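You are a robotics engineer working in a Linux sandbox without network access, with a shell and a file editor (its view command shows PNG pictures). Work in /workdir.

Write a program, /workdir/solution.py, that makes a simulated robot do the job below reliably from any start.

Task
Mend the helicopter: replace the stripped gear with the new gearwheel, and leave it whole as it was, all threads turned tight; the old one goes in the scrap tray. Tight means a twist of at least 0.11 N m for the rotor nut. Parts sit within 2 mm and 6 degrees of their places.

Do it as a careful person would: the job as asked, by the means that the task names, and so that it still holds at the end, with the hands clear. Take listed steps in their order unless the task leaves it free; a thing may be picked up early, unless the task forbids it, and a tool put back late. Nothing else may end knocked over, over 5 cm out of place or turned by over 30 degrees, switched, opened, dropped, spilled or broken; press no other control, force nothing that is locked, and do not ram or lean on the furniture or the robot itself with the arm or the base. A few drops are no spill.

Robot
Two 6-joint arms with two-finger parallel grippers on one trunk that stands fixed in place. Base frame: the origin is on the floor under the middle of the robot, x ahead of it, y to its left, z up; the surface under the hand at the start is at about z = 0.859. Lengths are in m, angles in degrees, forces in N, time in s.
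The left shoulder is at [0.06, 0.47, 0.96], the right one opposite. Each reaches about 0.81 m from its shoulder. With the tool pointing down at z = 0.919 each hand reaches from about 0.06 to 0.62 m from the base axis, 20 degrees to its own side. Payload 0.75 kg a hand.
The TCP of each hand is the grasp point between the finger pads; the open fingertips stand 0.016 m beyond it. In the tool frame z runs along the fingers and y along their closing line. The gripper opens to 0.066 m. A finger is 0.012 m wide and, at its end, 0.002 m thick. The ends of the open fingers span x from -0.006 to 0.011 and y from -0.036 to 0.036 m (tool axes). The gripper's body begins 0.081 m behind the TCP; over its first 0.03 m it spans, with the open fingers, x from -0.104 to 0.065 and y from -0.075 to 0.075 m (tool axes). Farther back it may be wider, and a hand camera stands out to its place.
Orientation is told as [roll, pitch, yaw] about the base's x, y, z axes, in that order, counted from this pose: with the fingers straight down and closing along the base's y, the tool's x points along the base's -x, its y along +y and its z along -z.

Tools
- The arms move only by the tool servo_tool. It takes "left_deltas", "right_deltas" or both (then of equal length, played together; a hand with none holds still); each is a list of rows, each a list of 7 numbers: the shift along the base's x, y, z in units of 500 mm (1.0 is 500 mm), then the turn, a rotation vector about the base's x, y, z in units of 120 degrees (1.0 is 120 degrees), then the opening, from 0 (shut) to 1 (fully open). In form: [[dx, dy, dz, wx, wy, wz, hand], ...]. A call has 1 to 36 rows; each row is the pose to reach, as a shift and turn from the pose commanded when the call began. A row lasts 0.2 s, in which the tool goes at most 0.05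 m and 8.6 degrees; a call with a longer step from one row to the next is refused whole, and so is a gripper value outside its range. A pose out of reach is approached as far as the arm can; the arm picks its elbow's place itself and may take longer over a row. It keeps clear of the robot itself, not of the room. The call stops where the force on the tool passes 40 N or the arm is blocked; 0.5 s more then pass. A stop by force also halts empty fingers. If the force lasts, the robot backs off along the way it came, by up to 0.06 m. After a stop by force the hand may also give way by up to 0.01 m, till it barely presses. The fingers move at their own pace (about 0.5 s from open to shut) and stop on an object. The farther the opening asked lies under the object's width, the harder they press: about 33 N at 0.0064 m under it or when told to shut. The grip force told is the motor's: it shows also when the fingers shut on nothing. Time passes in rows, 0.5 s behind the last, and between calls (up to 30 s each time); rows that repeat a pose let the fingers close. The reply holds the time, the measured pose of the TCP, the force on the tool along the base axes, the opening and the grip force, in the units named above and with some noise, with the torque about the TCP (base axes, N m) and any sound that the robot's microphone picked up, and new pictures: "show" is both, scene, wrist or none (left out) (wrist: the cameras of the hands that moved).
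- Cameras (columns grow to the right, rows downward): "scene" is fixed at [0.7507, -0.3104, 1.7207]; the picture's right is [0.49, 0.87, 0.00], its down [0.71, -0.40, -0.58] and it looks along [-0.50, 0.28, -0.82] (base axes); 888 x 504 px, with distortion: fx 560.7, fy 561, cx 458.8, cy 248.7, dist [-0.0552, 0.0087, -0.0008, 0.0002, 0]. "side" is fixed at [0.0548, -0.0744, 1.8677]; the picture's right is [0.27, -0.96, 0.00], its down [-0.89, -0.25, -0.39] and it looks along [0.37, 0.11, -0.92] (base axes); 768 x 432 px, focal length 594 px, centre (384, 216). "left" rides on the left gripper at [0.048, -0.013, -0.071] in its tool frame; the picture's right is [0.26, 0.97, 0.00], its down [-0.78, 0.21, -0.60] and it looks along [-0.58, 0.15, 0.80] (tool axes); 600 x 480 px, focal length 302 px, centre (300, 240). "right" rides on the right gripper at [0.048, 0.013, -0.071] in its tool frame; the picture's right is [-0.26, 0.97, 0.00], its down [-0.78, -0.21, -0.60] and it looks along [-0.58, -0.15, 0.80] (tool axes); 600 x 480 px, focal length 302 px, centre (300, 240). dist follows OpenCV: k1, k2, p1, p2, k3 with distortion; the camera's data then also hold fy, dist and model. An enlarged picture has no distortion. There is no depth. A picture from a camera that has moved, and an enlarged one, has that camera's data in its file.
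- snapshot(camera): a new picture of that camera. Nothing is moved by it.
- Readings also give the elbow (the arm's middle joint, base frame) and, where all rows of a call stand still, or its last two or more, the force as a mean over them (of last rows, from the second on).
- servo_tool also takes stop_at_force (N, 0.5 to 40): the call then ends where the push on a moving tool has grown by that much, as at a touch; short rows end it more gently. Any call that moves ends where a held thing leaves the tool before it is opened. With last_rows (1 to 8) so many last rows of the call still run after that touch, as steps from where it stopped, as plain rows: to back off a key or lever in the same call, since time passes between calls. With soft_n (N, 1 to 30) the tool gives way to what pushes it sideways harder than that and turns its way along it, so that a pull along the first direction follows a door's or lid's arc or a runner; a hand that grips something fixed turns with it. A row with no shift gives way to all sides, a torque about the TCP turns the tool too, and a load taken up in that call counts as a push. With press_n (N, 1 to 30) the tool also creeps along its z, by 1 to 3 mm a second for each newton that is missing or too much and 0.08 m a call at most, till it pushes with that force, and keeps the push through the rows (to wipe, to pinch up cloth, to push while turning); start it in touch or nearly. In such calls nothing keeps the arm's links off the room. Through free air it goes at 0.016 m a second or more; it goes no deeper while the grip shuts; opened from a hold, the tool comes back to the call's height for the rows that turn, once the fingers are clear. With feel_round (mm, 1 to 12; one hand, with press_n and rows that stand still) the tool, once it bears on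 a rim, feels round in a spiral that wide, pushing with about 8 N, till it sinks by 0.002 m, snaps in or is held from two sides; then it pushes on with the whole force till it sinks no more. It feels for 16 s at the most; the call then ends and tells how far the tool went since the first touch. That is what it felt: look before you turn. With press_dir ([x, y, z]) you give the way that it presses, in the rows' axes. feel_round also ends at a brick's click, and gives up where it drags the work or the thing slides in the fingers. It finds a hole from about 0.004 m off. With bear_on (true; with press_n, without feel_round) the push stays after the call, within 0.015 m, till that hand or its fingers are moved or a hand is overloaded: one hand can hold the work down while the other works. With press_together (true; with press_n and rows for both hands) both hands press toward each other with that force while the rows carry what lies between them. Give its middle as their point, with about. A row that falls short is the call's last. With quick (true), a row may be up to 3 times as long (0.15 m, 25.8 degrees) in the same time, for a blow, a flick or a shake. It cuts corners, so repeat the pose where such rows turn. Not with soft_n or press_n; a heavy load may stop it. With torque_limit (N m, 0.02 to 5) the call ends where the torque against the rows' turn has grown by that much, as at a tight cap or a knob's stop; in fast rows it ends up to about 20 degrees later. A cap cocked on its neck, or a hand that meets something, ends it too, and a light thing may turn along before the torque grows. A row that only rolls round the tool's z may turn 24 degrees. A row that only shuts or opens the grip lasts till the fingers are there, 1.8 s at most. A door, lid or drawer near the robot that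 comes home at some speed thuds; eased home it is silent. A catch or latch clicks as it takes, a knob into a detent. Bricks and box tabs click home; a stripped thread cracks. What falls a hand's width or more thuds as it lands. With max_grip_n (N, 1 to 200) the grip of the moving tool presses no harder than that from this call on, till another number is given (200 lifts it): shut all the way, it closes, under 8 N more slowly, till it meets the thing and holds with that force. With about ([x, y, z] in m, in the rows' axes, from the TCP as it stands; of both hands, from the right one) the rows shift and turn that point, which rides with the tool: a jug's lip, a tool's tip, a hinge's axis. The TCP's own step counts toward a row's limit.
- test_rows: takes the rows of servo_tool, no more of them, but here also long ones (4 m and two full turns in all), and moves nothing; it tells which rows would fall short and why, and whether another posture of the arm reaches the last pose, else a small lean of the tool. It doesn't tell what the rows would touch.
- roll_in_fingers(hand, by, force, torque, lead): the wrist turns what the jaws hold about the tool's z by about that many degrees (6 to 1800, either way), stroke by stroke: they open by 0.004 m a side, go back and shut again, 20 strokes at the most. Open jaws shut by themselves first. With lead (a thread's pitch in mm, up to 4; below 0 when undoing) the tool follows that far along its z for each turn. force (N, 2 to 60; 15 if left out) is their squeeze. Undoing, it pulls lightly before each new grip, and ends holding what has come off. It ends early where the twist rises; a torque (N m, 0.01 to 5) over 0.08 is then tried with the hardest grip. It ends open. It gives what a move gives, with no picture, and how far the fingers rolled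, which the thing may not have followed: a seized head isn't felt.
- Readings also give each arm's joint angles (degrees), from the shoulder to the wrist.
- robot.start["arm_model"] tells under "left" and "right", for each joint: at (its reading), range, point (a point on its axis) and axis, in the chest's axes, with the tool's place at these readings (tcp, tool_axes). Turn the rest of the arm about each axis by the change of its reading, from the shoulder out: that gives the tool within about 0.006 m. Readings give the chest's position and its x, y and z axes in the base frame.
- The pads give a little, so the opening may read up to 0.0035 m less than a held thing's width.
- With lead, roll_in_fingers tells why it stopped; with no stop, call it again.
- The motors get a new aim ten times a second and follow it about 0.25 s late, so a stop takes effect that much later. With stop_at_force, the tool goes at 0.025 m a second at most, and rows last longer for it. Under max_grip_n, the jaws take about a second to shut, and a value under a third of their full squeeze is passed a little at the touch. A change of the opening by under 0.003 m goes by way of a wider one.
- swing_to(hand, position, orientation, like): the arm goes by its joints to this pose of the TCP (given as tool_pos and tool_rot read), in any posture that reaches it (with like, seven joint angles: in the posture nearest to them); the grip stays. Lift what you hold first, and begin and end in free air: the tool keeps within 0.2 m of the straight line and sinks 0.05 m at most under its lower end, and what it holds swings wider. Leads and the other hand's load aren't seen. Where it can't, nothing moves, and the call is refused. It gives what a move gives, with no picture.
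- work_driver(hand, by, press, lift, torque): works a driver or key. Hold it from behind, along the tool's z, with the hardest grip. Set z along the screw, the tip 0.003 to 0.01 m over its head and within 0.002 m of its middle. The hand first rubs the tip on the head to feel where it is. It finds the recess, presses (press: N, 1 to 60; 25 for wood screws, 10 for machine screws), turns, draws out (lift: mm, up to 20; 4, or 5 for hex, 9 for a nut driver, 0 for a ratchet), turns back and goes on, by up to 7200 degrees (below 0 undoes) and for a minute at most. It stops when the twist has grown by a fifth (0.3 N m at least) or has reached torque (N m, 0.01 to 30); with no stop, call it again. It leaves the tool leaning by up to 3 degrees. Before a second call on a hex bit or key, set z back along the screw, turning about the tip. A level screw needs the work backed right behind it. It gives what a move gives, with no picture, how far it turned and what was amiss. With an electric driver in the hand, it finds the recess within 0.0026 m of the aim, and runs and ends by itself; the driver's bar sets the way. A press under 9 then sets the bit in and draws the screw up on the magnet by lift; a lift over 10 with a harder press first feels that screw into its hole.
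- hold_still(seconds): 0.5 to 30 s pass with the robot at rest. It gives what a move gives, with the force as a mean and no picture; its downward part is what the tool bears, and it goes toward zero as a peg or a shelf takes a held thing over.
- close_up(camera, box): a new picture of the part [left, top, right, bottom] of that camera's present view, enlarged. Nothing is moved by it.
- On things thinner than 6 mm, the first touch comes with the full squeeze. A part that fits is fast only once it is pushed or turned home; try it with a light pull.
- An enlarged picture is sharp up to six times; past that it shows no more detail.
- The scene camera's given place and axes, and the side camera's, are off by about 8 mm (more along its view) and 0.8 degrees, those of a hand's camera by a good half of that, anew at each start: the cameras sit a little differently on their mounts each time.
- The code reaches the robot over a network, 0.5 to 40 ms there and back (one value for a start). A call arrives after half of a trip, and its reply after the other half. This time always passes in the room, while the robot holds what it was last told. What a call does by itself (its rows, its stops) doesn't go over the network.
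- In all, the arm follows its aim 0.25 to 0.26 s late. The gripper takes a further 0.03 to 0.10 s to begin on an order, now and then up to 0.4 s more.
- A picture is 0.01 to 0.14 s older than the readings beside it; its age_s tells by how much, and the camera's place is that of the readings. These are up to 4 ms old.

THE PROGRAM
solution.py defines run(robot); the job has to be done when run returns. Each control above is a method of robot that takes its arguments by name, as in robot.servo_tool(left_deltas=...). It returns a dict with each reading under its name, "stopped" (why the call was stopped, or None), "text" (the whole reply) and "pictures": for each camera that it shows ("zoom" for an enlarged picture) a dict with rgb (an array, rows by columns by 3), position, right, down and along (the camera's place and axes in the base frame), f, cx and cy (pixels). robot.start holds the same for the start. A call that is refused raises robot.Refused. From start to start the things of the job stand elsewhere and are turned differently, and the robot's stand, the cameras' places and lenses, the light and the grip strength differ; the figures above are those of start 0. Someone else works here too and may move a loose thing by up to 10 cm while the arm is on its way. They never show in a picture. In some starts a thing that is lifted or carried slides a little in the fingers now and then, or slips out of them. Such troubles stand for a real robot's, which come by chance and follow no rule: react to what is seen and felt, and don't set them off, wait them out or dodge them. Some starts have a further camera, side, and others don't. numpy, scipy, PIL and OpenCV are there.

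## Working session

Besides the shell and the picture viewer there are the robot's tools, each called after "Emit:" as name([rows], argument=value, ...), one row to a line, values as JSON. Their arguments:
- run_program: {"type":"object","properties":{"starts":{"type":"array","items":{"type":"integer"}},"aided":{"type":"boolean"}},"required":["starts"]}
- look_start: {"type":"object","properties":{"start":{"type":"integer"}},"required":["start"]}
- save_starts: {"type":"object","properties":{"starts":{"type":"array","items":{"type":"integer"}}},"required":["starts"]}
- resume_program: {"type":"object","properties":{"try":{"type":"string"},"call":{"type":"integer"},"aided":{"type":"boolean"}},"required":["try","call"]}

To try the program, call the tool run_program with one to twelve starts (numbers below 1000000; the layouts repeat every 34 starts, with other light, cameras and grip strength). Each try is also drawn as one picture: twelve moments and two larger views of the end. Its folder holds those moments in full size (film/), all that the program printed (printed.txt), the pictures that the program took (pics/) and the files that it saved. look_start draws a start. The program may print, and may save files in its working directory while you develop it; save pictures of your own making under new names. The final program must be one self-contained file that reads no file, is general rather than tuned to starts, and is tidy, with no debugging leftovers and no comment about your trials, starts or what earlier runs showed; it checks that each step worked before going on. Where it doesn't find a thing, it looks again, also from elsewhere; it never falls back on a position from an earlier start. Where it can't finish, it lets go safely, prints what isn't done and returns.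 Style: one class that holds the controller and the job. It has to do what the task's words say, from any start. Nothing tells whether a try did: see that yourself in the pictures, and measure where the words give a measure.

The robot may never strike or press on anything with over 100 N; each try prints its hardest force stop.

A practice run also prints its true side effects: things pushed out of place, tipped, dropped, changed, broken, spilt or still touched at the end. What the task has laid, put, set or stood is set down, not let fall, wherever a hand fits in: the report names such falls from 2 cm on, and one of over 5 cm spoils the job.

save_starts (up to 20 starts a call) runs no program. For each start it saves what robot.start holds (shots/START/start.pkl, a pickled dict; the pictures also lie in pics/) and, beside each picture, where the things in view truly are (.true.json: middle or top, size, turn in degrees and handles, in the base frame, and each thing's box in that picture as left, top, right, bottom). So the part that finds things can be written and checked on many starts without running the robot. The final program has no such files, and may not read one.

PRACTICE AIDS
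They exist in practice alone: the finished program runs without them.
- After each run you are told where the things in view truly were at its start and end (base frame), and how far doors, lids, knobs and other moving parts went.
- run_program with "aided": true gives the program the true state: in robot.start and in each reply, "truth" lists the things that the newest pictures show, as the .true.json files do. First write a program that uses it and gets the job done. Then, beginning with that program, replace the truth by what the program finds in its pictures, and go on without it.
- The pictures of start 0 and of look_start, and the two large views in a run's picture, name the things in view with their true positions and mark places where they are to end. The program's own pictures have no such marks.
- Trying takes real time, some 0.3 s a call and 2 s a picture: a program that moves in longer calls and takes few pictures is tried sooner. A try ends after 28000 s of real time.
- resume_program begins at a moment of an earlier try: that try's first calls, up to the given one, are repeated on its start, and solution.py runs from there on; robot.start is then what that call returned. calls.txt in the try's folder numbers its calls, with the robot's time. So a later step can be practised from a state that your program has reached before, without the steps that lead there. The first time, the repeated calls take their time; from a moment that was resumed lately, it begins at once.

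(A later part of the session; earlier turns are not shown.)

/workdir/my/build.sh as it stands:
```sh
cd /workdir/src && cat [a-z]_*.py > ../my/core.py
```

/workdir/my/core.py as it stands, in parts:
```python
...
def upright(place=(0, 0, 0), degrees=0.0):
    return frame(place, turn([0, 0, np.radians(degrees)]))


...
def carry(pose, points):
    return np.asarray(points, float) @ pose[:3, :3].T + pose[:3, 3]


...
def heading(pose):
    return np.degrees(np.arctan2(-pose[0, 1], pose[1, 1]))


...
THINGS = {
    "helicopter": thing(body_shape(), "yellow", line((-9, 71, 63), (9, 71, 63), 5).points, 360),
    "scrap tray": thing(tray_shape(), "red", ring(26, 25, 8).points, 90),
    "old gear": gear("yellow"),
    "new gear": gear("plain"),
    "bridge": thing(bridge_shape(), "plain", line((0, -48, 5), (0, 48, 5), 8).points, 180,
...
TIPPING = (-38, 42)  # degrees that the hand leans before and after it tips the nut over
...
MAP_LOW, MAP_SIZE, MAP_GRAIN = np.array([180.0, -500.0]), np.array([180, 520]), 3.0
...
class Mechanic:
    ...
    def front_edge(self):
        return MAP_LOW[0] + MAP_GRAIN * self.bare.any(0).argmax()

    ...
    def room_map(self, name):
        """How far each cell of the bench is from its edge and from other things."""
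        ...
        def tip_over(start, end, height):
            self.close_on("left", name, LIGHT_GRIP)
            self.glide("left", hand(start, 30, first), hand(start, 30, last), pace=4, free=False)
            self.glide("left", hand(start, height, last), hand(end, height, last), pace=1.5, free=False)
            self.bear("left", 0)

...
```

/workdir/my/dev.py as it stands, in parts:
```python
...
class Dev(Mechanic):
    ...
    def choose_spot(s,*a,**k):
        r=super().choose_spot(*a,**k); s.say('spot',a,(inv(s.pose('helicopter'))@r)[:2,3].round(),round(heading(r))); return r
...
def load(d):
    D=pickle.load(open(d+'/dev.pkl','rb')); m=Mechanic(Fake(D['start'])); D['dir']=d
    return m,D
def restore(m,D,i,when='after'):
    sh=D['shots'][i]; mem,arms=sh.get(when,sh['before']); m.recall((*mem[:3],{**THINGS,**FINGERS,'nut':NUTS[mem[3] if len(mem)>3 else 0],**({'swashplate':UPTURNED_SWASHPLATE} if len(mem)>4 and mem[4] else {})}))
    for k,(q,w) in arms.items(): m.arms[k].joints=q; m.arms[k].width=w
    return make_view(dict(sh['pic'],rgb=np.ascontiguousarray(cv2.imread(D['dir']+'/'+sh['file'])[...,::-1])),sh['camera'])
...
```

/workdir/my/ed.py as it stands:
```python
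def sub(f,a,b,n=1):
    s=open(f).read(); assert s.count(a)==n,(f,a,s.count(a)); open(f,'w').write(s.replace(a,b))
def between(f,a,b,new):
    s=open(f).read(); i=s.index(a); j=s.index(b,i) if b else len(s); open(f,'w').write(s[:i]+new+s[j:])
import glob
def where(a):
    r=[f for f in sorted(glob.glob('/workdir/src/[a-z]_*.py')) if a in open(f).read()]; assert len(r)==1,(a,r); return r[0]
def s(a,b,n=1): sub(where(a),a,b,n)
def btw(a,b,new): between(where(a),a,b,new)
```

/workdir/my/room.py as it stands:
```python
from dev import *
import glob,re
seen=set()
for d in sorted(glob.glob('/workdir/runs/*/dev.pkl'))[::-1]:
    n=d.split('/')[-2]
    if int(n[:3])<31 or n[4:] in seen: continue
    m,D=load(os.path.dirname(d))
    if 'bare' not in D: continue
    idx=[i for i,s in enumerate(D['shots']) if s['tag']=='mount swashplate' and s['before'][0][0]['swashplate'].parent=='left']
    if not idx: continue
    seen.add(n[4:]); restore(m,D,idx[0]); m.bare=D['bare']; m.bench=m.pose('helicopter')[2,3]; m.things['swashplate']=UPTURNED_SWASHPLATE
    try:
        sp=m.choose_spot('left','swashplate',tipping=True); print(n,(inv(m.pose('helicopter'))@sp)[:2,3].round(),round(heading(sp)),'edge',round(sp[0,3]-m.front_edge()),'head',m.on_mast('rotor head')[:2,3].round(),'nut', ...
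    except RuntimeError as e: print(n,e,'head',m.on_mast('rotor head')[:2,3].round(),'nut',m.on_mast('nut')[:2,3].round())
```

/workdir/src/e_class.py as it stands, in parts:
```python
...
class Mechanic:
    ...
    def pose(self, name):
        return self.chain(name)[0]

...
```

```bash
cd /workdir; cat src/f_finding.py; sed -n 1,60p src/a_geometry.py; cat runs/048_start278/printed.txt | tail -60
```

```text
    # ------------------------------------------------------------ finding

    def overhead(self, view, low, size, grain, height):
        """The view's tones on a level grid above the bench, and where it covers the grid."""
        xs, ys = np.meshgrid(*(low[k] + grain * np.arange(size[k]) for k in (0, 1)))
        seen = carry(inv(self.pose(view.camera)), np.dstack([xs, ys, 0 * xs + self.bench + height]))
        pixels = np.clip(project(view, seen), -10, 2000)
        return sample(view.tones, pixels), sample(view.open, pixels, cv2.BORDER_CONSTANT) > 0

    def blank_others(self, view, name):
        """Close a view to the search for a thing wherever it shows other known things."""
        view.open[:] = 1
        for other in set(self.nodes) & set(self.things) - set(self.group(name)):
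            into = inv(self.pose(view.camera)) @ self.pose(other)
            for corners in (carry(into, body.corners) for body in self.things[other].shape.solids):
                if corners[:, 2].min() > 5 and not self.lost(other):
                    cv2.fillConvexPoly(view.open, cv2.convexHull(project(view, corners).astype(np.int32)), 0)
        view.open = cv2.erode(view.open, np.ones((9, 9)))

    def template(self, name):
        """Edges of a thing and its parts as seen from above, and the points that show colours."""
        marks, poses = [], {n: inv(self.pose(name)) @ self.pose(n) for n in self.group(name)}
        for part, pose in poses.items():
            shape = self.things[part].shape
            points = carry(pose, outline(shape, ZENITH))
            normals = np.cross(shape.along @ pose[:3, :3].T, [0, 0, 1])
            good = norm(normals, axis=1) > 0.7
            for other, place in poses.items():
                good &= ~hidden(self.things[other].shape, carry(inv(place), points), ZENITH, 0.35)
            marks += [(point, normal, None) for point, normal in zip(points[good], normals[good])]
        marks = [marks[k] for k in self.random.permutation(len(marks))[:140]]
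        for part, pose in poses.items():
            marks += [(point, np.zeros(3), self.things[part].colour) for point in carry(pose, self.things[part].paint)]
        return marks

    def front_edge(self):
        return MAP_LOW[0] + MAP_GRAIN * self.bare.any(0).argmax()

    def scan(self, view, name, middle, reach, count=3):
        """Score, pose and model for likely places of a thing within reach (x, y) of the middle."""
        self.blank_others(view, name)
        found, believed = [], self.things[name]
        for about in NUTS[:2] if name == "nut" else [believed]:
            self.things[name] = about
            for depth in DEPTHS if name in PARTS and self.bare.any() else [0]:
                found += [(score, pose, about)
                          for score, pose in self.scan_level(view, name, middle, reach, -depth, count)
                          if not depth or pose[0, 3] < self.front_edge() + 30]
        self.things[name] = believed
        return sorted(found, key=lambda hit: -hit[0])[:count + 1]

    def scan_level(self, view, name, middle, reach, height, count):
        marks = self.template(name)
        radius = max(norm(point[:2]) for point, _, _ in marks)
        grain = 3.0 if radius > 100 else 1.5
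        pad, size = int(radius / grain) + 2, (2 * np.broadcast_to(reach, 2) / grain).astype(int)
        low = np.asarray(middle[:2]) - reach
        half = self.things[name].period / 2
        headings = heading(self.pose(name)) + np.arange(-half, half, np.degrees(2.5 * grain / radius))
        scores = np.zeros((len(headings), size[1], size[0]), np.float32)
        paints = sum(colour is not None for _, _, colour in marks)
        for level in {round(point[2] / 5) for point, _, _ in marks}:
            points, normals, colours = zip(*(mark for mark in marks if round(mark[0][2] / 5) == level))
            tones, covered = self.overhead(
                view, low - pad * grain, size + 2 * pad, grain, height + np.mean(points, 0)[2])
            edges = edge_maps(tones, 1) * covered / (len(marks) - paints)
            tints = {colour: tint(tones, colour) * covered * (0.3 / paints) for colour in colours if colour}
            for score, degrees in zip(scores, headings):
                pose = upright(degrees=degrees)
                spots = np.round(carry(pose, points)[:, :2] / grain).astype(int) + pad
                for (u, v), layer, colour in zip(spots, direction(carry(pose, normals)), colours):
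                    score += (tints[colour] if colour else edges[layer])[v:v + size[1], u:u + size[0]]
        best, found = scores.max(0), []
        for _ in range(count):
            v, u = np.unravel_index(best.argmax(), best.shape)
            place = (*(low + grain * np.array([u, v])), self.bench + height)
            found.append((best[v, u], upright(place, headings[scores[:, v, u].argmax()])))
            cv2.circle(best, (int(u), int(v)), int(25 / grain), -1, -1)
        return found

    def trials(self, view, name, reach):
        """Fit a thing to a view in ever bolder ways; yields how well it shows after each."""
        names, memory, parent = self.group(name), self.remember(), self.nodes[name].parent
        slack = {None: spread((1, 1, 0.03), (0.01, 0.01, 1)),
                 "helicopter": spread((0, 0, 0.5), (0, 0, 1.5))}.get(parent, spread(0.35, 0.7))
        self.loosen(name, slack)
        self.fit([view], names)
        yield self.match(view, names)
        self.recall(memory)
        self.loosen(name, 6 * slack)
        yield self.lock(view, names)
        self.recall(memory)
        if parent == "helicopter" or "rotor head" in names:
            spinning = name if parent else "rotor head"
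            self.sight_heading(view, spinning)
            self.loosen(spinning, spread(0, (0, 0, 10)))
            self.lock(view, [spinning])
            self.loosen(name, slack)
            self.fit([view], names)
            yield self.match(view, names)
            self.recall(memory)
        hits = self.scan(view, name, self.pose(name)[:, 3], reach) if reach else []
        level = [(pose, about, 0) for _, pose, about in hits if self.vacant(name, pose)]
        askew = [(pose, about, 8) for pose, about, _ in [(self.pose(name), self.things[name], 0)] + level[:2]]
        for pose, self.things[name], lean in level + askew * (name in PARTS and not parent):
            self.suppose(name, pose)
            self.loosen(name, spread((0, 0, lean), (lean, lean, 0)))
            yield self.lock(view, names) - 0.005 * lean
            self.recall(memory)

    def vacant(self, name, pose):
        """Whether no other known thing stands where this one seems to be."""
        return all(norm(self.pose(other)[:2, 3] - pose[:2, 3]) > 25 for other in THINGS
                   if other in self.nodes and self.nodes[other].parent is None
                   and other != name and "scrap tray" not in (name, other))

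    def confirm(self, view, name, reach=0, least=0.33):
        """Refine a thing's pose from a view; where it doesn't show, nothing changes."""
        kept = memory = self.remember()
        bar = min(least, 0.27)  # right where the thing is expected, less proof will do
        for score in self.trials(view, name, reach):
            if score > bar and self.coloured(view, name):
                bar, kept = score + 0.04, self.remember()
                if score > 0.47:
                    break
            bar = max(bar, least)
        self.recall(kept)
        if kept is memory:
            return False
        loose = self.nodes[name].parent != "helicopter"
        if name == "swashplate":
            if loose:
                self.sight_face(view)
            self.sight_heading(view, name)
        if name == "nut" and loose and not self.things[name].square:
            self.sight_boss(view)
        return True

    def viewpoint(self, side, name, swerve):
        """A tool pose, swerve degrees round the shoulder, from which the camera faces a thing."""
        arm, target = self.arms[side], self.pose(name)[:3, 3]
        radius = min(norm((target - arm.shoulder)[:2]) - (30 if name in PARTS else 45), 480)
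        x, y, _ = arm.shoulder + polar(radius, azimuth(arm, target) + swerve)
        return pointing_down((x, y, self.bench + 215), np.degrees(np.arctan2(target[1] - y, target[0] - x)))

    def survey(self, side, pose):
        """A view from a pose, with the fingers wide apart if they are empty."""
        self.travel(side, pose)
        if self.arms[side].opening < 1 and not self.load(side):
            self.set_jaws(side, 66)
        return self.photograph(side)

    def sweep(self, side):
        """Views of the whole bench that a hand can reach."""
        arm = self.arms[side]
        for aside in (-440, -410, -280, -140, 0, 140, 280, 410, 440):
            place = (min(330, arm.shoulder[0] + np.sqrt(480 ** 2 - aside ** 2)), arm.shoulder[1] + aside)
            if -350 < place[1] < 800:
                degrees = aside / (20 if abs(aside) < 440 else 7)
                yield self.survey(side, pointing_down((*place, self.bench + 235), degrees))

    def overview(self, views, name):
        """Likely places of a thing in views from the scene camera, the best first."""
        hits = [hit for view in views for hit in self.scan(view, name, (380, 200), np.array([280, 720]))]
        return [pose for _, pose, _ in sorted(hits, key=lambda hit: -hit[0])]

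    def leads(self, name):
        """Places where a lost thing may be: from the scene camera, then from sweeps of the bench."""
        if self.load(self.working):  # the search leads out over the bench's edge
            self.put_aside(self.working)
        self.rest(self.working)
        yield from self.overview([self.photograph("scene")], name)
        for side in SIDES if name in PARTS else [self.working]:
            if name in PARTS:
                self.employ(side)
            hits = [hit for view in self.sweep(side)
                    for hit in self.scan(view, name, self.pose(side)[:2, 3] + (120, 0), 180, 1)]
            yield from (pose for score, pose, _ in sorted(hits, key=lambda hit: -hit[0])[:4] if score > 0.5)

    def shows(self, name, swerve, reach=0):
        return self.confirm(self.survey(self.working, self.viewpoint(self.working, name, swerve)), name, reach)

    def visit(self, name):
        """Whether a thing shows from two sides near where it is believed to be."""
        distances = {side: norm((self.pose(name)[:3, 3] - arm.shoulder)[:2]) for side, arm in self.arms.items()}
        if min(distances.values()) < 200 or (name == "scrap tray" and distances[self.working] > 720):
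            return False
        if name in PARTS:
            self.employ(min(SIDES, key=lambda side: distances[side] - 150 * (side == self.working)))
        return any(self.shows(name, first, reach=140)
                   and any(self.shows(name, second) for second in SWERVES if second != first) for first in SWERVES)

    def find(self, name):
        """Look for a thing on the bench where it is believed to be, then everywhere."""
        self.open_empty_hands()
        if self.visit(name):
            return
        for pose in self.leads(name):
            if self.vacant(name, pose):
                self.suppose(name, pose)
                if self.visit(name):
                    return
        raise RuntimeError(f"the {name} is nowhere to be seen")

    def look(self, side, name=None, closely=False):
        """Refine the poses of a thing and of what the hand holds; a thing that has gone is sought."""
        view, load = self.photograph(side), self.load(side)
        base = name and (self.nodes[name].parent or name)
        if load:
            self.confirm(view, load, least=0.2)
        if base and not self.confirm(view, base):
            before = self.pose(base)
            self.find(base)
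            if base == "helicopter" and not self.mishaps and norm(gap(self.pose(base), before)[:2]) > 25:
                self.home = self.pose(base)  # someone has put it elsewhere
            raise InterruptedError(f"the {base} was not where it had been")
        if base != name and not self.confirm(view, name, least=0.2):
            self.suppose(name, self.pose(name))
            self.find(name)
            raise InterruptedError(f"the {name} was not on the mast")
        if closely:
            self.look_closely(view, load or name, (self.group(base) if base else []) + self.group(side)[1:])

    def look_closely(self, view, middle, names):
        self.fit([self.enlarge(view, carry(self.pose(middle), (0, 0, 8)), 2.2)], names)

    def chart(self, view):
        """Note where a view shows bare bench: plain patches that run on from round the helicopter."""
        tones, covered = self.overhead(view, MAP_LOW, MAP_SIZE, MAP_GRAIN, 0)
        slope = norm(np.dstack([cv2.Sobel(tones, -1, 1, 0), cv2.Sobel(tones, -1, 0, 1)]), axis=2) / 8
        plain = covered & (slope < 0.045) & (tones[..., 0] > -0.9) & (tint(tones, "plain") > 0.2)
        plain = cv2.morphologyEx(plain.astype(np.uint8), cv2.MORPH_OPEN, np.ones((3, 3)))
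        patches, known = cv2.connectedComponents(plain, connectivity=4)[1], self.bare.astype(np.uint8)
        mark(known, carry(self.home, list(product((-60, 60), (-300, 220), [0]))), 1)
        self.bare |= np.isin(patches - 1, np.flatnonzero(np.bincount(patches[known > 0])[1:] > 150))
"""Replace the stripped main gear of a model helicopter.

Lengths are in mm and angles in radians, except where a name says degrees.
"""
from itertools import product
from types import SimpleNamespace

import cv2
import numpy as np
from numpy.linalg import inv, norm, solve
from scipy.spatial import ConvexHull
from scipy.spatial.transform import Rotation


# ---------------------------------------------------------------- poses

DOWN = np.diag([-1.0, 1.0, -1.0])
ZENITH = np.array([0.0, 0.0, 1e4])


def unit(v):
    return v / np.maximum(norm(v, axis=-1, keepdims=True), 1e-12)


def turn(vector):
    return cv2.Rodrigues(np.array(vector, float))[0]


def frame(place=(0, 0, 0), axes=np.eye(3)):
    pose = np.eye(4)
    pose[:3, :3], pose[:3, 3] = axes, place
    return pose


def upright(place=(0, 0, 0), degrees=0.0):
    return frame(place, turn([0, 0, np.radians(degrees)]))


def pointing_down(place, degrees=0.0, lean=0.0):
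    """A tool pose; lean tips the fingers the way that the hand camera looks."""
    return upright(place, degrees) @ frame(axes=turn([0, -np.radians(lean), 0]) @ DOWN)


def tipped(degrees, old=0.0, new=0.0):
    """A turn about the x axis that brings the point at height old to height new."""
    return frame((0, 0, new), turn([np.radians(degrees), 0, 0])) @ frame((0, 0, -old))


def carry(pose, points):
    return np.asarray(points, float) @ pose[:3, :3].T + pose[:3, 3]


def twist(step):
    return frame(step[:3], turn(step[3:]))


def gap(goal, pose):
    """Shift and rotation vector, along the base axes, from pose to goal."""
    rotation = Rotation.from_matrix(goal[:3, :3] @ pose[:3, :3].T)
    return np.r_[goal[:3, 3] - pose[:3, 3], rotation.as_rotvec()]
Trying again: the left arm stopped: stopped in row 7 (left hand): the torque grew by the amount asked; the commanded pose is now the measured one.
244 ROLLED [0.415, 0.827, 0.877] 138.0 180
298 ROLLED [0.413, 0.84, 0.877] 1.0 180
Trying again: the fingers missed the swashplate.
337 ROLLED [0.495, 0.787, 0.877] -2.0 180
Trying again: the swashplate was not where it had been.
392 ROLLED [0.425, 0.806, 0.877] 51.0 0
Trying again: the swashplate lay upside down.
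428 END [0.394, 0.219, 0.961] 177.0 0
The helicopter is mended.
```

```bash
cd /workdir; for d in runs/048_start278 runs/048_start275 runs/047_*; do echo == $d; grep -n "push miss\|pushed\|ROLLED\|shut\|MISHAP\|spot\|settle" $d/trace.txt | awk '/spot.*swashplate/{c++} c>=1' | cut -c1-200 | grep -A14 "spot ('left', 'swashplate')" | tail -48; done 2>&1 | head -150
```

```text
== runs/048_start278
115:231   push miss [-1.  -0.8 -1.5] tip [299.29 522.75  13.97] yaw -62.5 tilt 37.9 F [-2.7, 0.0, 2.6] Tz -0.09 w 37.6 g 0.0 
116:234   settle 3 [ 0.2 -0.8 -0.9]
117:236   shut tip [299.91 522.54  12.37] yaw -63.0 tilt 37.8 F [1.0, 1.2, 0.4] Tz -0.03 w 31.0 g 6.4 
118:239   push miss [-1.3  0.6 -0.6] tip [299.68 524.26  28.86] yaw -63.3 tilt 41.6 F [-6.9, -12.6, 0.1] Tz -0.03 w 31.0 g 6.6 
119:240   push miss [-1.9  2.9  1.8] tip [300.42 526.46   6.78] yaw -62.8 tilt 42.0 F [2.6, 5.2, 6.0] Tz -0.01 w 31.0 g 6.2 
120:244 ROLLED [0.415, 0.827, 0.877] 138.0 180
127:259   settle 3 [ 0.6  0.3 -0.1]
128:261   shut tip [298.79 530.23   3.07] yaw -100.6 tilt 0.2 F [-0.4, -0.7, -0.5] Tz 0.02 w 31.2 g 5.2 
129:262   push miss [0.4 0.6 1.1] foot [299.5 530.8   7.6] h -39.0 tip [299.39 530.55  12.2 ] yaw -100.6 tilt 0.3 F [0.3, 0.9, -4.3] Tz -0.01 w 31.2 g 4.8 
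--
132:266 spot ('left', 'swashplate') [300. 520.] -152
134:271   push miss [1.2 1.1 2.4] foot [302.  520.   -1.1] h 179.8 tip [302.07 521.63   4.11] yaw 109.7 tilt 0.9 F [1.8, 1.7, 4.7] Tz 0.05 w 31.2 g 4.8 
138:281   settle 0 [0.8 0.2 0. ]
139:283   shut tip [303.54 519.34   5.96] yaw 117.3 tilt 37.9 F [2.1, 2.7, 1.2] Tz 0.06 w 31.0 g 7.0 
140:286   push miss [-1.6 -1.6 -1.6] tip [300.41 526.31  27.63] yaw 117.3 tilt 41.7 F [-1.8, 0.6, 2.2] Tz -0.12 w 31.0 g 7.4 
141:287   push miss [-1.7  0.5  2.5] tip [301.3  520.18  14.26] yaw 117.3 tilt 41.8 F [5.2, 4.2, 0.0] Tz -0.14 w 31.0 g 7.1 
142:292   push miss [ 0.6 -0.4  1.3] tip [302.81 515.44  16.51] yaw 116.9 tilt 37.7 F [-5.1, -8.6, 0.1] Tz 0.11 w 38.1 g 0.0 
143:295   settle 3 [ 0.8 -0.   0.6]
144:297   shut tip [302.16 515.46  14.44] yaw 116.6 tilt 38.2 F [-2.4, -2.4, -0.9] Tz 0.04 w 0.3 g 0.1 
145:298 ROLLED [0.413, 0.84, 0.877] 1.0 180
146:298 MISHAP mount swashplate the fingers missed the swashplate
152:311   settle 0 [-0.8 -0.5 -1.5]
153:313   shut tip [302.16 540.56   2.17] yaw 121.8 tilt 0.3 F [-3.0, -3.6, -0.1] Tz 0.02 w 31.1 g 7.7 
154:314   push miss [0.5 0.2 0.7] foot [302.5 541.3   7.1] h -176.4 tip [302.62 540.46  10.84] yaw 121.9 tilt 0.5 F [-0.1, 2.2, -4.5] Tz -0.02 w 31.1 g 7.8 
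155:315   push miss [-0.  -0.   0.1] foot [302.  541.3  30.1] h -176.4 tip [302.1  540.51  33.8 ] yaw 121.8 tilt 0.6 F [0.0, 0.1, -4.6] Tz -0.06 w 31.1 g 7.3 
157:318 spot ('left', 'swashplate') [301. 519.] -152
159:322   push miss [-0.  -0.3  2.6] foot [301.3 518.8  -1. ] h -179.8 tip [301.26 518.32   2.79] yaw 110.9 tilt 0.9 F [1.8, 0.7, 6.2] Tz 0.08 w 31.1 g 7.7 
165:337 ROLLED [0.495, 0.787, 0.877] -2.0 180
166:337 MISHAP mount swashplate the swashplate was not where it had been
170:344   settle 0 [-0.4 -0.4 -0. ]
171:346   shut tip [351.06 456.74   3.67] yaw 119.3 tilt 0.7 F [-5.8, -3.7, 0.3] Tz -0.02 w 31.1 g 5.1 
172:347   push miss [-0.2 -0.2  0.8] foot [350.6 457.1   8. ] h -179.5 tip [350.68 456.64  12.46] yaw 119.3 tilt 1.0 F [1.4, 0.5, -4.1] Tz 0.0 w 31.1 g 5.1 
173:348   push miss [-0.1 -0.1  0.7] foot [350.8 457.2  30.7] h -179.5 tip [350.88 456.76  35.19] yaw 119.3 tilt 1.0 F [2.3, 0.1, -4.5] Tz 0.01 w 31.1 g 4.8 
175:351 spot ('left', 'swashplate') [302. 519.] -152
177:355   push miss [0.4 0.  2.1] foot [302.1 518.7  -1.7] h -180.0 tip [302.25 519.01   5.55] yaw 110.8 tilt 1.8 F [1.7, 1.8, 6.1] Tz -0.08 w 31.1 g 4.7 
181:365   settle 0 [ 0.5  0.1 -0.6]
182:367   shut tip [300.43 517.46   9.15] yaw 117.9 tilt 38.0 F [-2.8, -4.3, -0.2] Tz 0.01 w 31.6 g 7.4 
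183:370   push miss [-0.8 -2.3 -2.1] tip [298.6  523.65  27.11] yaw 118.6 tilt 41.6 F [0.5, 0.2, 2.9] Tz -0.02 w 31.5 g 6.8 
184:371   push miss [-2.3  1.3  1.4] tip [298.95 519.6   13.17] yaw 118.6 tilt 42.0 F [1.8, 2.2, 5.7] Tz -0.06 w 31.1 g 6.2 
185:376   push miss [ 0.5 -0.3  0.6] tip [300.6  513.85  15.86] yaw 117.7 tilt 37.8 F [-6.0, -10.9, -0.1] Tz 0.03 w 37.9 g 0.1 
186:382   settle 6 [ 0.9  0.4 -0.5]
187:384   shut tip [300.91 514.12  13.33] yaw 117.7 tilt 37.8 F [-4.4, -7.6, 0.0] Tz -0.01 w 31.1 g 4.1 
188:387   push miss [-1.2 -2.3 -2. ] tip [298.04 512.73  27.19] yaw 118.8 tilt 41.3 F [-0.3, 0.1, 2.1] Tz -0.11 w 31.1 g 3.5 
189:388   push miss [ 1.3 -2.1 -0.8] tip [300.44 511.79   3.87] yaw 118.3 tilt 41.3 F [0.2, 0.0, 4.0] Tz 0.0 w 31.1 g 4.4 
190:392 ROLLED [0.425, 0.806, 0.877] 51.0 0
191:392 MISHAP mount swashplate the swashplate lay upside down
197:403   settle 0 [-0.7 -0.1  0.1]
198:405   shut tip [298.21 507.75   3.03] yaw -8.1 tilt 0.1 F [-0.1, -0.4, 0.2] Tz -0.03 w 31.3 g 4.0 
== runs/048_start275
109:220   push miss [-2.1  0.9 -0.6] tip [116.79 537.14  15.52] yaw -83.2 tilt 38.1 F [1.5, 0.7, 2.4] Tz -0.04 w 37.6 g 0.1 
110:222   settle 2 [-0.8 -0.2 -1.5]
111:224   shut tip [118.1  535.58  11.15] yaw -83.5 tilt 37.8 F [-1.2, 0.1, 0.1] Tz -0.05 w 31.3 g 6.5 
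112:227   push miss [-0.8  0.5 -1.2] tip [118.   536.78  28.84] yaw -84.2 tilt 41.2 F [-9.0, -7.5, -1.2] Tz 0.09 w 31.2 g 6.0 
113:228   push miss [-0.6  1.4  0.6] tip [118.43 537.58   6.17] yaw -83.7 tilt 41.7 F [2.5, 2.2, 5.5] Tz 0.01 w 31.2 g 6.0 
114:232 ROLLED [0.509, 0.669, 0.878] 118.0 170
121:244   settle 0 [ 0.4 -0.7 -0.6]
122:246   shut tip [117.43 542.53   1.22] yaw -121.1 tilt 0.4 F [-0.8, -0.5, 0.1] Tz 0.03 w 32.6 g 4.3 
123:247   push miss [-0.6  0.1  0.2] foot [117.7 543.8   6.3] h -37.8 tip [116.89 542.72   9.43] yaw -121.2 tilt 0.3 F [-0.4, -0.3, -4.6] Tz -0.03 w 32.6 g 4.6 
--
126:251 spot ('left', 'swashplate') [119. 535.] 7
128:255   push miss [-0.1  0.1  1.6] foot [118.6 535.   -1.5] h 0.0 tip [118.22 533.42   0.85] yaw -84.1 tilt 1.6 F [1.5, 1.3, 3.8] Tz -0.06 w 32.6 g 3.8 
132:265   settle 0 [-0.4 -0.2 -0.9]
133:267   shut tip [117.29 535.1    7.56] yaw -82.8 tilt 38.1 F [-3.4, -0.1, 0.1] Tz -0.06 w 31.3 g 6.5 
134:270   push miss [-0.7  1.3  0.3] tip [118.5  528.38  30.07] yaw -83.8 tilt 41.9 F [-6.4, -5.5, 0.4] Tz 0.04 w 31.2 g 6.0 
135:271   push miss [ 0.4 -1.4  2.9] tip [119.26 533.58  15.1 ] yaw -84.0 tilt 42.0 F [-9.4, -8.1, 1.9] Tz 0.08 w 31.2 g 6.1 
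136:276   push miss [-1.9 -0.  -0.5] tip [116.97 538.16  15.22] yaw -82.9 tilt 38.1 F [-0.6, 0.8, 2.2] Tz -0.09 w 37.1 g 0.0 
137:279   settle 3 [-0.3 -0.2 -0.8]
138:281   shut tip [118.64 537.74  12.38] yaw -82.7 tilt 38.0 F [-0.3, 0.6, -0.9] Tz 0.0 w 1.2 g 0.1 
139:282 ROLLED [0.513, 0.644, 0.877] 162.0 180
140:282 MISHAP mount swashplate the fingers missed the swashplate
146:297   settle 3 [ 0.1 -0.   1. ]
147:299   shut tip [118.19 507.68   4.46] yaw -76.2 tilt 0.1 F [2.7, 0.8, -0.9] Tz -0.03 w 32.4 g 8.0 
148:300   push miss [-1.  -0.4 -0.1] foot [117.2 506.8   6.8] h 7.2 tip [117.14 507.37  12.38] yaw -76.2 tilt 0.1 F [0.5, -0.3, -4.8] Tz -0.03 w 32.4 g 7.7 
149:301   push miss [-0.9 -0.6  0. ] foot [117.3 506.6  30. ] h 7.2 tip [117.23 507.22  35.6 ] yaw -76.2 tilt 0.1 F [-0.1, -0.4, -4.4] Tz 0.0 w 32.4 g 7.7 
151:304 spot ('left', 'swashplate') [119. 535.] 7
154:307 ROLLED [0.506, 0.631, 0.877] 179.0 180
155:307 MISHAP mount swashplate the swashplate slipped out of the fingers
156:309   push miss [-1.1 -0.1  1.7] tip [116.55 507.43 169.61] yaw -76.6 tilt 0.3 F [-10.5, -4.3, -5.7] Tz 0.02 w 16.2 g 0.2 
162:321   settle 0 [ 0.1 -0.1 -0.6]
163:323   shut tip [111.13 504.95   2.52] yaw -60.3 tilt 0.3 F [2.8, 1.1, 0.4] Tz -0.09 w 31.0 g 6.4 
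164:324   push miss [-0.4 -0.1  0.7] foot [110.7 504.7   7.2] h 23.1 tip [110.65 504.83  11.25] yaw -60.3 tilt 0.2 F [-0.3, 0.4, -5.3] Tz 0.0 w 31.0 g 6.2 
165:325   push miss [0.5 0.2 0.7] foot [111.7 504.8  30.7] h 23.1 tip [111.6  505.01  34.77] yaw -60.3 tilt 0.2 F [1.4, 0.1, -4.6] Tz 0.03 w 31.0 g 6.4 
167:328 spot ('left', 'swashplate') [119. 535.] 7
169:332   push miss [ 0.3 -0.6  1.5] foot [118.8 534.3  -1.6] h 0.0 tip [118.63 534.25   2.34] yaw -90.1 tilt 0.5 F [3.6, 0.3, 7.4] Tz 0.03 w 31.0 g 6.3 
173:342   settle 0 [-0.1 -0.5 -1.2]
174:344   shut tip [118.21 534.29   7.29] yaw -82.7 tilt 37.8 F [-3.8, 0.0, 0.2] Tz -0.08 w 32.1 g 7.9 
175:347   push miss [-0.5  0.9  0.6] tip [118.53 527.62  30.26] yaw -83.4 tilt 41.4 F [-9.6, -7.9, -0.6] Tz 0.08 w 32.1 g 8.2 
176:348   push miss [ 0.9 -1.9  1.7] tip [119.58 532.62  13.96] yaw -83.4 tilt 41.9 F [-8.6, -8.9, 1.7] Tz 0.12 w 31.0 g 5.6 
177:353   push miss [-0.8  0.1  0.6] tip [118.12 537.78  16.35] yaw -82.8 tilt 37.9 F [2.3, 1.2, 2.3] Tz -0.07 w 37.0 g 0.0 
178:355   settle 2 [-0.9  0.2 -0.7]
179:357   shut tip [118.47 537.17  11.94] yaw -82.7 tilt 37.8 F [0.6, -0.1, -0.7] Tz -0.07 w 30.9 g 7.1 
180:360   push miss [-0.1  0.2  0.4] tip [118.87 537.91  30.07] yaw -83.3 tilt 41.5 F [-9.2, -8.8, -0.9] Tz 0.12 w 30.9 g 6.6 
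181:361   push miss [0.2 0.3 2.4] tip [119.15 537.83   7.71] yaw -83.0 tilt 42.1 F [2.4, 3.7, 7.0] Tz -0.06 w 30.9 g 7.0 
182:365 ROLLED [0.511, 0.671, 0.877] -151.0 0
183:365 MISHAP mount swashplate the swashplate lay upside down
189:377   settle 0 [-0.2  0.6 -1. ]
190:379   shut tip [119.24 543.26   4.83] yaw -31.1 tilt 19.9 F [0.1, 1.4, 0.6] Tz -0.05 w 31.0 g 5.2 
== runs/047_start275
97:189 spot ('left', 'swashplate') [ 74. 539.] 0
99:194   push miss [ 0.1 -0.3  2.9] foot [ 74.6 538.4  -0.4] h 0.3 tip [ 74.38 537.51   2.45] yaw -86.9 tilt 0.9 F [-1.8, -1.1, 7.2] Tz -0.06 w 33.3 g 8.3 
103:205   settle 0 [ 0.   0.5 -1.1]
104:207   shut tip [ 73.28 538.17   5.9 ] yaw -90.6 tilt 38.0 F [-3.9, 0.6, -0.5] Tz 0.03 w 33.5 g 6.7 
105:210   push miss [ 0.  -0.3  0.4] foot [ 73.  526.6  29.2] h -2.3 tip [ 73.16 532.75  30.18] yaw -90.8 tilt 41.5 F [-11.9, -8.4, -0.5] Tz -0.05 w 33.5 g 6.9 
106:211    pushed F=[-11.9, -8.4, -0.5] [0.517, 0.655, 0.901] -93.0 80
107:212   push miss [ 1.3 -2.5  3.3] foot [ 74.4 537.3  13.2] h -2.6 tip [ 74.62 543.47  14.12] yaw -91.1 tilt 41.8 F [-11.5, -9.3, 2.0] Tz -0.01 w 33.5 g 7.0 
108:213    pushed F=[-11.5, -9.3, 2.0] [0.518, 0.666, 0.885] 177.0 90
109:216 ROLLED [0.512, 0.666, 0.884] 178.0 90
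128:279 MISHAP mount swashplate the swashplate is nowhere to be seen
== runs/047_start276
97:198 spot ('left', 'swashplate') [ -96. -120.] -180
99:203   push miss [ 0.2 -0.5  1.8] foot [ -95.4 -121.    -0.9] h -179.6 tip [ -95.38 -121.22    2.42] yaw 90.4 tilt 0.4 F [1.3, -1.4, 8.0] Tz -0.1 w 33.5 g 8.1 
103:215   settle 2 [ 0.2 -0.5 -1.1]
104:217   shut tip [ -95.81 -121.59    7.07] yaw 89.7 tilt 38.4 F [-1.8, -0.6, 0.9] Tz 0.09 w 33.4 g 6.7 
105:220   push miss [ 1.9 -0.3  1. ] foot [ -94.  -109.7   30.6] h -179.6 tip [ -94.   -116.56   30.81] yaw 90.2 tilt 41.5 F [-6.4, 10.9, 0.5] Tz 0.04 w 33.4 g 6.7 
106:221    pushed F=[-6.4, 10.9, 0.5] [0.353, 0.15, 0.901] 90.0 80
107:222   push miss [2.4 0.8 3.6] foot [ -93.6 -121.7   14.1] h -179.0 tip [ -93.59 -128.52   14.33] yaw 90.5 tilt 41.3 F [-5.0, 9.3, 1.5] Tz 0.04 w 33.4 g 6.8 
108:223    pushed F=[-5.0, 9.3, 1.5] [0.353, 0.138, 0.885] -136.0 90
109:226 ROLLED [0.347, 0.138, 0.884] -180.0 90
140:325 MISHAP mount swashplate the swashplate is nowhere to be seen
== runs/047_start278
97:197 spot ('left', 'swashplate') [ 91. 535.] -177
99:202   push miss [0.6 0.6 2.7] foot [ 91.5 535.6  -0.7] h 179.8 tip [ 91.43 535.89   2.52] yaw 93.0 tilt 0.3 F [-0.3, -0.7, 6.9] Tz 0.04 w 33.4 g 7.7 
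101:208 ROLLED [0.466, 0.758, 0.877] 91.0 0
102:208 MISHAP flip  the left arm does not reach so far
```

```bash
cd /workdir/my; cat > /tmp/e.py <<'E'
from ed import *
s("for lean in TIPPING for rise in (0, 40)]","for lean in TIPPING for rise in (0, 12)]")
s("tip_over(-8, 0, 12.5)  #","tip_over(-13, 0, 10.5)  #")
E
PYTHONPATH=. python3 /tmp/e.py; cd ..; bash my/build.sh; cd my; time python3 room.py; grep -n "def headroom" -A14 ../src/*.py; grep -n "def overbend" -A14 ../src/*.py
```

```text
048_start278 [300. 520.] -152 edge 156 head [213. 353.] nut [169. 140.]
048_start275 [119. 535.] 7 edge 198 head [ 32. 336.] nut [110. 217.]
039_start236 [122. 452.] 3 edge 234 head [ 32. 411.] nut [ 94. 227.]
039_start230 [-166.  415.] 180 edge 96 head [-13. 449.] nut [ 50. 262.]
038_start249 [ 80. 528.] 0 edge 216 head [ -2. 348.] nut [ 89. 231.]
038_start248 [ 88. 538.] 1 edge 222 head [  4. 343.] nut [ 92. 241.]
038_start247 [ 96. 450.] 1 edge 219 head [  7. 507.] nut [109. 207.]
038_start246 [-45. 502.] -178 edge 78 head [ 43. 444.] nut [101. 227.]
038_start244 [ 79. 532.] -178 edge 201 head [  1. 345.] nut [ 81. 244.]
038_start243 [-87. 260.] 179 edge 153 head [ 27. 469.] nut [102. 208.]
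038_start241 [108. 543.] -180 edge 207 head [ 36. 337.] nut [133. 209.]
038_start240 [ 64. 527.] -3 edge 219 head [-13. 342.] nut [ 97. 223.]
038_start239 [-31. 290.] 179 edge 111 head [ 38. 515.] nut [-13. 326.]
038_start238 [ 86. 532.] 1 edge 207 head [ 10. 344.] nut [ 88. 233.]
037_start237 [141. 453.] -174 edge 228 head [ 56. 489.] nut [146. 252.]
037_start235 [-94. 528.] 180 edge 234 head [-11. 348.] nut [-63. 251.]
037_start234 [108. 522.] -178 edge 216 head [ 21. 346.] nut [ 98. 226.]
037_start232 [-89. 483.] 178 edge 120 head [ -5. 433.] nut [-62. 268.]
037_start229 [ 90. 297.] -1 edge 231 head [  1. 362.] nut [ 73. 243.]
037_start228 [100. 420.] 4 edge 213 head [ 14. 345.] nut [ 95. 228.]
037_start227 [ 72. 544.] 180 edge 210 head [  0. 355.] nut [ 82. 248.]
037_start226 [110. 419.] -177 edge 234 head [ 25. 504.] nut [ 23. 277.]
032_start217 [ 79. 541.] 3 edge 204 head [ -2. 346.] nut [103. 223.]
031_start225 [104. 418.] -177 edge 225 head [ 17. 459.] nut [114. 246.]
031_start224 [-54. 303.] 4 edge 66 head [ 71. 491.] nut [  9. 305.]
031_start223 [142. 389.] -172 edge 222 head [ 59. 447.] nut [ 92. 225.]
031_start222 [ 90. 520.] -179 edge 225 head [ -2. 340.] nut [106. 241.]
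031_start221 [-90. 399.] 178 edge 102 head [ -2. 457.] nut [ 60. 260.]
031_start220 [ 68. 526.] 180 edge 207 head [ -4. 347.] nut [ 98. 211.]
031_start219 [ 62. 405.] 179 edge 258 head [-27. 340.] nut [ 81. 251.]
031_start216 [ 63. 558.] 180 edge 207 head [ -7. 350.] nut [ 84. 232.]
031_start215 [ 70. 532.] 179 edge 219 head [ -8. 342.] nut [ 77. 245.]
../src/a_geometry.py:162:def headroom(arm, pose):
../src/a_geometry.py-163-    """How far the tool could rise from a pose before the arm is stretched out."""
../src/a_geometry.py-164-    wrist = carry(pose, (0, 0, -arm.hand)) - arm.shoulder
../src/a_geometry.py-165-    return np.sqrt(max(arm.span ** 2 - wrist[:2] @ wrist[:2], 0)) - wrist[2]
../src/a_geometry.py-166-
../src/a_geometry.py-167-
../src/a_geometry.py-168-def overbend(arm, pose):
../src/a_geometry.py-169-    """The turn that a tool pose needs so that the wrist does not bend to its stop."""
../src/a_geometry.py-170-    reach = carry(pose, (0, 0, -arm.hand)) - arm.shoulder
../src/a_geometry.py-171-    forearm = turn(unit(np.cross((0, 0, 1), reach)) * np.arccos(min(norm(reach) / arm.span, 1))) @ unit(reach)
../src/a_geometry.py-172-    excess = np.arccos(forearm @ pose[:3, 2]) - np.radians(121)
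../src/a_geometry.py-173-    return np.r_[0, 0, 0, unit(np.cross(pose[:3, 2], forearm)) * max(excess, 0)]
../src/a_geometry.py:168:def overbend(arm, pose):
../src/a_geometry.py-169-    """The turn that a tool pose needs so that the wrist does not bend to its stop."""
../src/a_geometry.py-170-    reach = carry(pose, (0, 0, -arm.hand)) - arm.shoulder
../src/a_geometry.py-171-    forearm = turn(unit(np.cross((0, 0, 1), reach)) * np.arccos(min(norm(reach) / arm.span, 1))) @ unit(reach)
../src/a_geometry.py-172-    excess = np.arccos(forearm @ pose[:3, 2]) - np.radians(121)
../src/a_geometry.py-173-    return np.r_[0, 0, 0, unit(np.cross(pose[:3, 2], forearm)) * max(excess, 0)]
real	0m15.764s
user	0m13.998s
sys	0m1.240s
```

```bash
cd /workdir/my; sed -n 156,168p ../runs/048_start278/trace.txt | cut -c1-220; cat > /tmp/r.py <<'E'
from dev import *
for d in ('047_start276','048_start276'):
    m,D=load('/workdir/runs/'+d)
    idx=[i for i,s in enumerate(D['shots']) if s['tag'].startswith('flip') and s['before'][0][0]['swashplate'].parent=='left']
    sh=D['shots'][idx[0]]
    restore(m,D,idx[0]); m.bare=D['bare']; m.bench=m.pose('helicopter')[2,3]
    try:
        sp=m.choose_spot('left','swashplate',tipping=True); print(d,sp[:2,3].round(),round(heading(sp)),'edge',round(sp[0,3]-m.front_edge()))
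    except RuntimeError as e: print(d,e)
    img=cv2.cvtColor((np.clip(m.room_map('swashplate'),0,60)*4).astype(np.uint8),cv2.COLOR_GRAY2BGR)
    cv2.imwrite('/tmp/%s.png'%d,img)
    print({n:m.pose(n)[:2,3].round() for n in THINGS})
import cv2
cv2.imwrite('/workdir/my/m.png',cv2.resize(np.hstack([cv2.imread('/tmp/%s.png'%d) for d in ('047_start276','048_start276')]),None,fx=2,fy=2))
E
PYTHONPATH=. python3 /tmp/r.py
```

```text
317   see#62 swashplate in left True [0.52] [ 2.1  0.1 19.7] h -96.4 t 179.6 [0.412, 0.839, 0.909] 9.0 179
318 spot ('left', 'swashplate') [301. 519.] -152
321   see#64 swashplate in left True [0.48] [ 2.5  0.1 19.8] h -97.6 t 179.1 [0.421, 0.819, 0.888] -2.0 176
322   push miss [-0.  -0.3  2.6] foot [301.3 518.8  -1. ] h -179.8 tip [301.26 518.32   2.79] yaw 110.9 tilt 0.9 F [1.8, 0.7, 6.2] Tz 0.08 w 31.1 g 7.7 
326   see#65 swashplate in None True [0.6] [404.9 822.6 868. ] h -151.7 t 0.0 [0.421, 0.818, 0.877] -2.0 180
329   see#66 swashplate in None True [0.48] [405.1 822.6 868. ] h -151.7 t 0.0 [0.421, 0.818, 0.877] -2.0 180
331   see#67 swashplate in None False [0.0, 0.07, -0.0] [405.1 822.6 868. ] h -151.7 t 0.0 [0.495, 0.787, 0.877] -2.0 180
334   see#68 swashplate in None True [-0.0, 0.0, 0.52] [480.4 793.1 867.4] h -147.4 t 0.0 [0.495, 0.787, 0.877] -2.0 180
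336   see#69 swashplate in None True [0.49] [480.5 792.9 866.8] h -148.4 t 0.0 [0.495, 0.787, 0.877] -2.0 180
337 ROLLED [0.495, 0.787, 0.877] -2.0 180
337 MISHAP mount swashplate the swashplate was not where it had been
337 grip ('left', 'swashplate', False) (-90, 0)
341   see#71 swashplate in None True [0.56] [480.7 794.2 867.3] h -150.1 t 0.0 [0.495, 0.787, 0.877] -2.0 180Traceback (most recent call last):
  File "/tmp/r.py", line 1, in <module>
    from dev import *
  File "/workdir/my/dev.py", line 3, in <module>
    import core
  File "/workdir/my/core.py", line 8, in <module>
    import cv2
ModuleNotFoundError: No module named 'cv2'
```

```bash
cd /workdir/my; cp /tmp/r.py r276.py; python3 r276.py; grep -n "0, 12\|tip_over(" core.py
```

```text
047_start276 [351. 265.] 0 edge 45
{'helicopter': array([447., 269.]), 'scrap tray': array([ 412., -108.]), 'old gear': array([447., 269.]), 'new gear': array([361., 470.]), 'bridge': array([446., 269.]), 'swashplate': array([446., 269.]), 'rotor head': array([451., 617.]), 'nut': array([542., 518.])}
048_start276 there is no free place for the swashplate
{'helicopter': array([445., 268.]), 'scrap tray': array([ 412., -108.]), 'old gear': array([445., 268.]), 'new gear': array([362., 470.]), 'bridge': array([445., 268.]), 'swashplate': array([446., 268.]), 'rotor head': array([441., 618.]), 'nut': array([504., 525.])}
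348:    return join(disc(4.6, 13, 12.65, 24), ring(13, 3.4, 10), rod((0, 0, 5), (0, 0, 12), 12.65, 2),
1437:                             for lean in TIPPING for rise in (0, 12)]
1490:        def tip_over(start, end, height):
1497:        tip_over(-13, 0, 10.5)  # drawn along the bench, it comes to stand square on its rim
1501:        tip_over(3, 3, 5.5)
```

View /workdir/my/m.png

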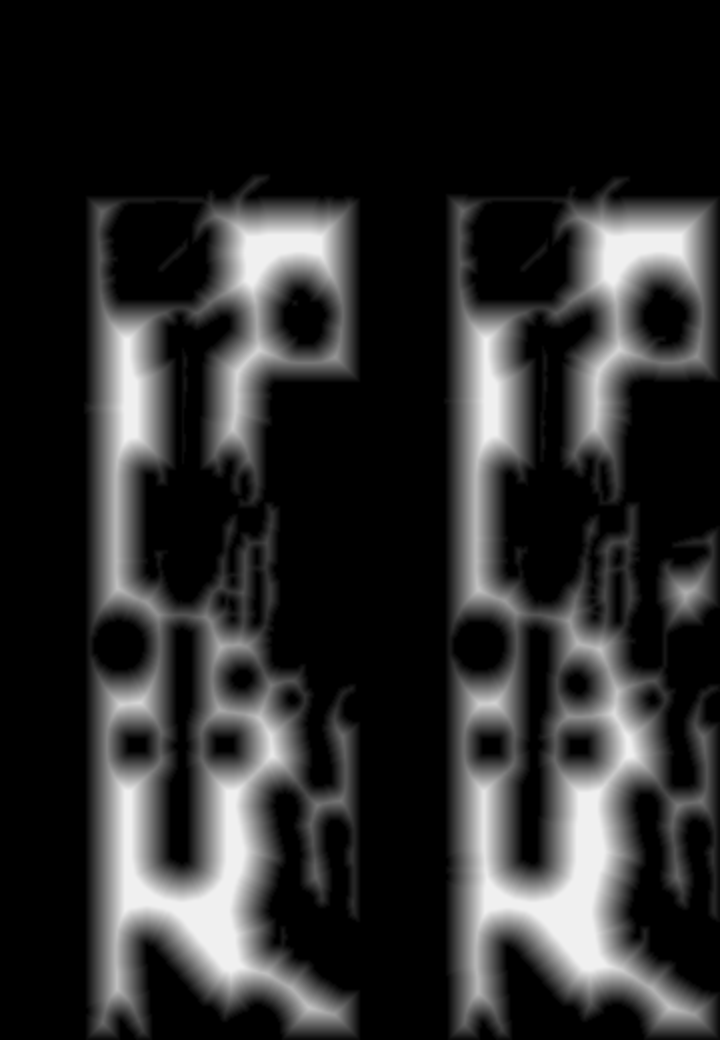

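```bash
cd /workdir/my; cat > e9.py <<'E'
from ed import *
btw("        ground = about.bulk\n","            for k in np.argsort(-worth)[:150:2]:",'''
        def room_under(points, degrees):
            covered = np.round(carry(upright(degrees=degrees), points)[:, :2] / MAP_GRAIN)
            u, v = np.clip(cells[:, None] + np.unique(covered.astype(int), axis=0), 0, MAP_SIZE - 1).T
            return room[v, u]

        options = []
        for degrees in heading(mast) + np.arange(0, 360, 90 if about.square else 30):
            margin = room_under(about.bulk, degrees).min(0)
            worth = np.minimum(margin, 14 if shared else 36) - cost - 1e3 * (margin < 5)
            if tipping:
                worth -= 3e3 * (room_under(list(product((-40, 0, 40), range(-150, 151, 15), [0])), degrees) < 5).mean(0)
''')
E
python3 e9.py; cd ..; bash my/build.sh; cd my; python3 r276.py | grep -v helic; python3 room.py | cut -c1-50 | paste - - ; awk 'length>120' core.py
```

```text
047_start276 [351. 265.] 0 edge 45
048_start276 [522. 688.] -180 edge 216
048_start278 [293. 544.] 28 edge 138 head [213. 35	048_start275 [117. 445.] 7 edge 207 head [ 32. 336
039_start236 [116. 515.] 3 edge 225 head [ 32. 411	039_start230 [ 68. 389.] 0 edge 330 head [-13. 449
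038_start249 [ 63. 582.] -180 edge 198 head [ -2. 	038_start248 [ 86. 421.] 1 edge 222 head [  4. 343
038_start247 [ 96. 450.] 1 edge 219 head [  7. 507	038_start246 [-44. 511.] -178 edge 78 head [ 43. 4
038_start244 [ 86. 451.] 2 edge 210 head [  1. 345	038_start243 [-87. 251.] 179 edge 153 head [ 27. 4
038_start241 [108. 516.] -180 edge 207 head [ 36. 	038_start240 [ 71. 410.] 177 edge 219 head [-13. 3
038_start239 [-75. 263.] 179 edge 66 head [ 38. 51	038_start238 [ 93. 460.] 1 edge 216 head [ 10. 344
037_start237 [143. 552.] -174 edge 219 head [ 56. 	037_start235 [-94. 555.] 180 edge 234 head [-11. 3
037_start234 [105. 459.] 2 edge 216 head [ 21. 346	037_start232 [-90. 501.] 178 edge 120 head [ -5. 4
037_start229 [ 90. 306.] -1 edge 231 head [  1. 36	037_start228 [101. 429.] 4 edge 213 head [ 14. 345
037_start227 [ 81. 526.] 180 edge 219 head [  0. 3	037_start226 [108. 383.] -177 edge 234 head [ 25. 
032_start217 [ 83. 450.] 3 edge 213 head [ -2. 346	031_start225 [ 99. 508.] -177 edge 216 head [ 17. 
031_start224 [-56. 267.] -176 edge 66 head [ 71. 4	031_start223 [142. 389.] 8 edge 222 head [ 59. 447
031_start222 [ 99. 511.] -179 edge 234 head [ -2. 	031_start221 [ 81. 397.] 178 edge 273 head [ -2. 4
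031_start220 [ 86. 454.] 0 edge 225 head [ -4. 347	031_start219 [ 62. 405.] 179 edge 258 head [-27. 3
031_start216 [ 82. 477.] 0 edge 225 head [ -7. 350	031_start215 [ 80. 505.] 179 edge 228 head [ -8. 3
```

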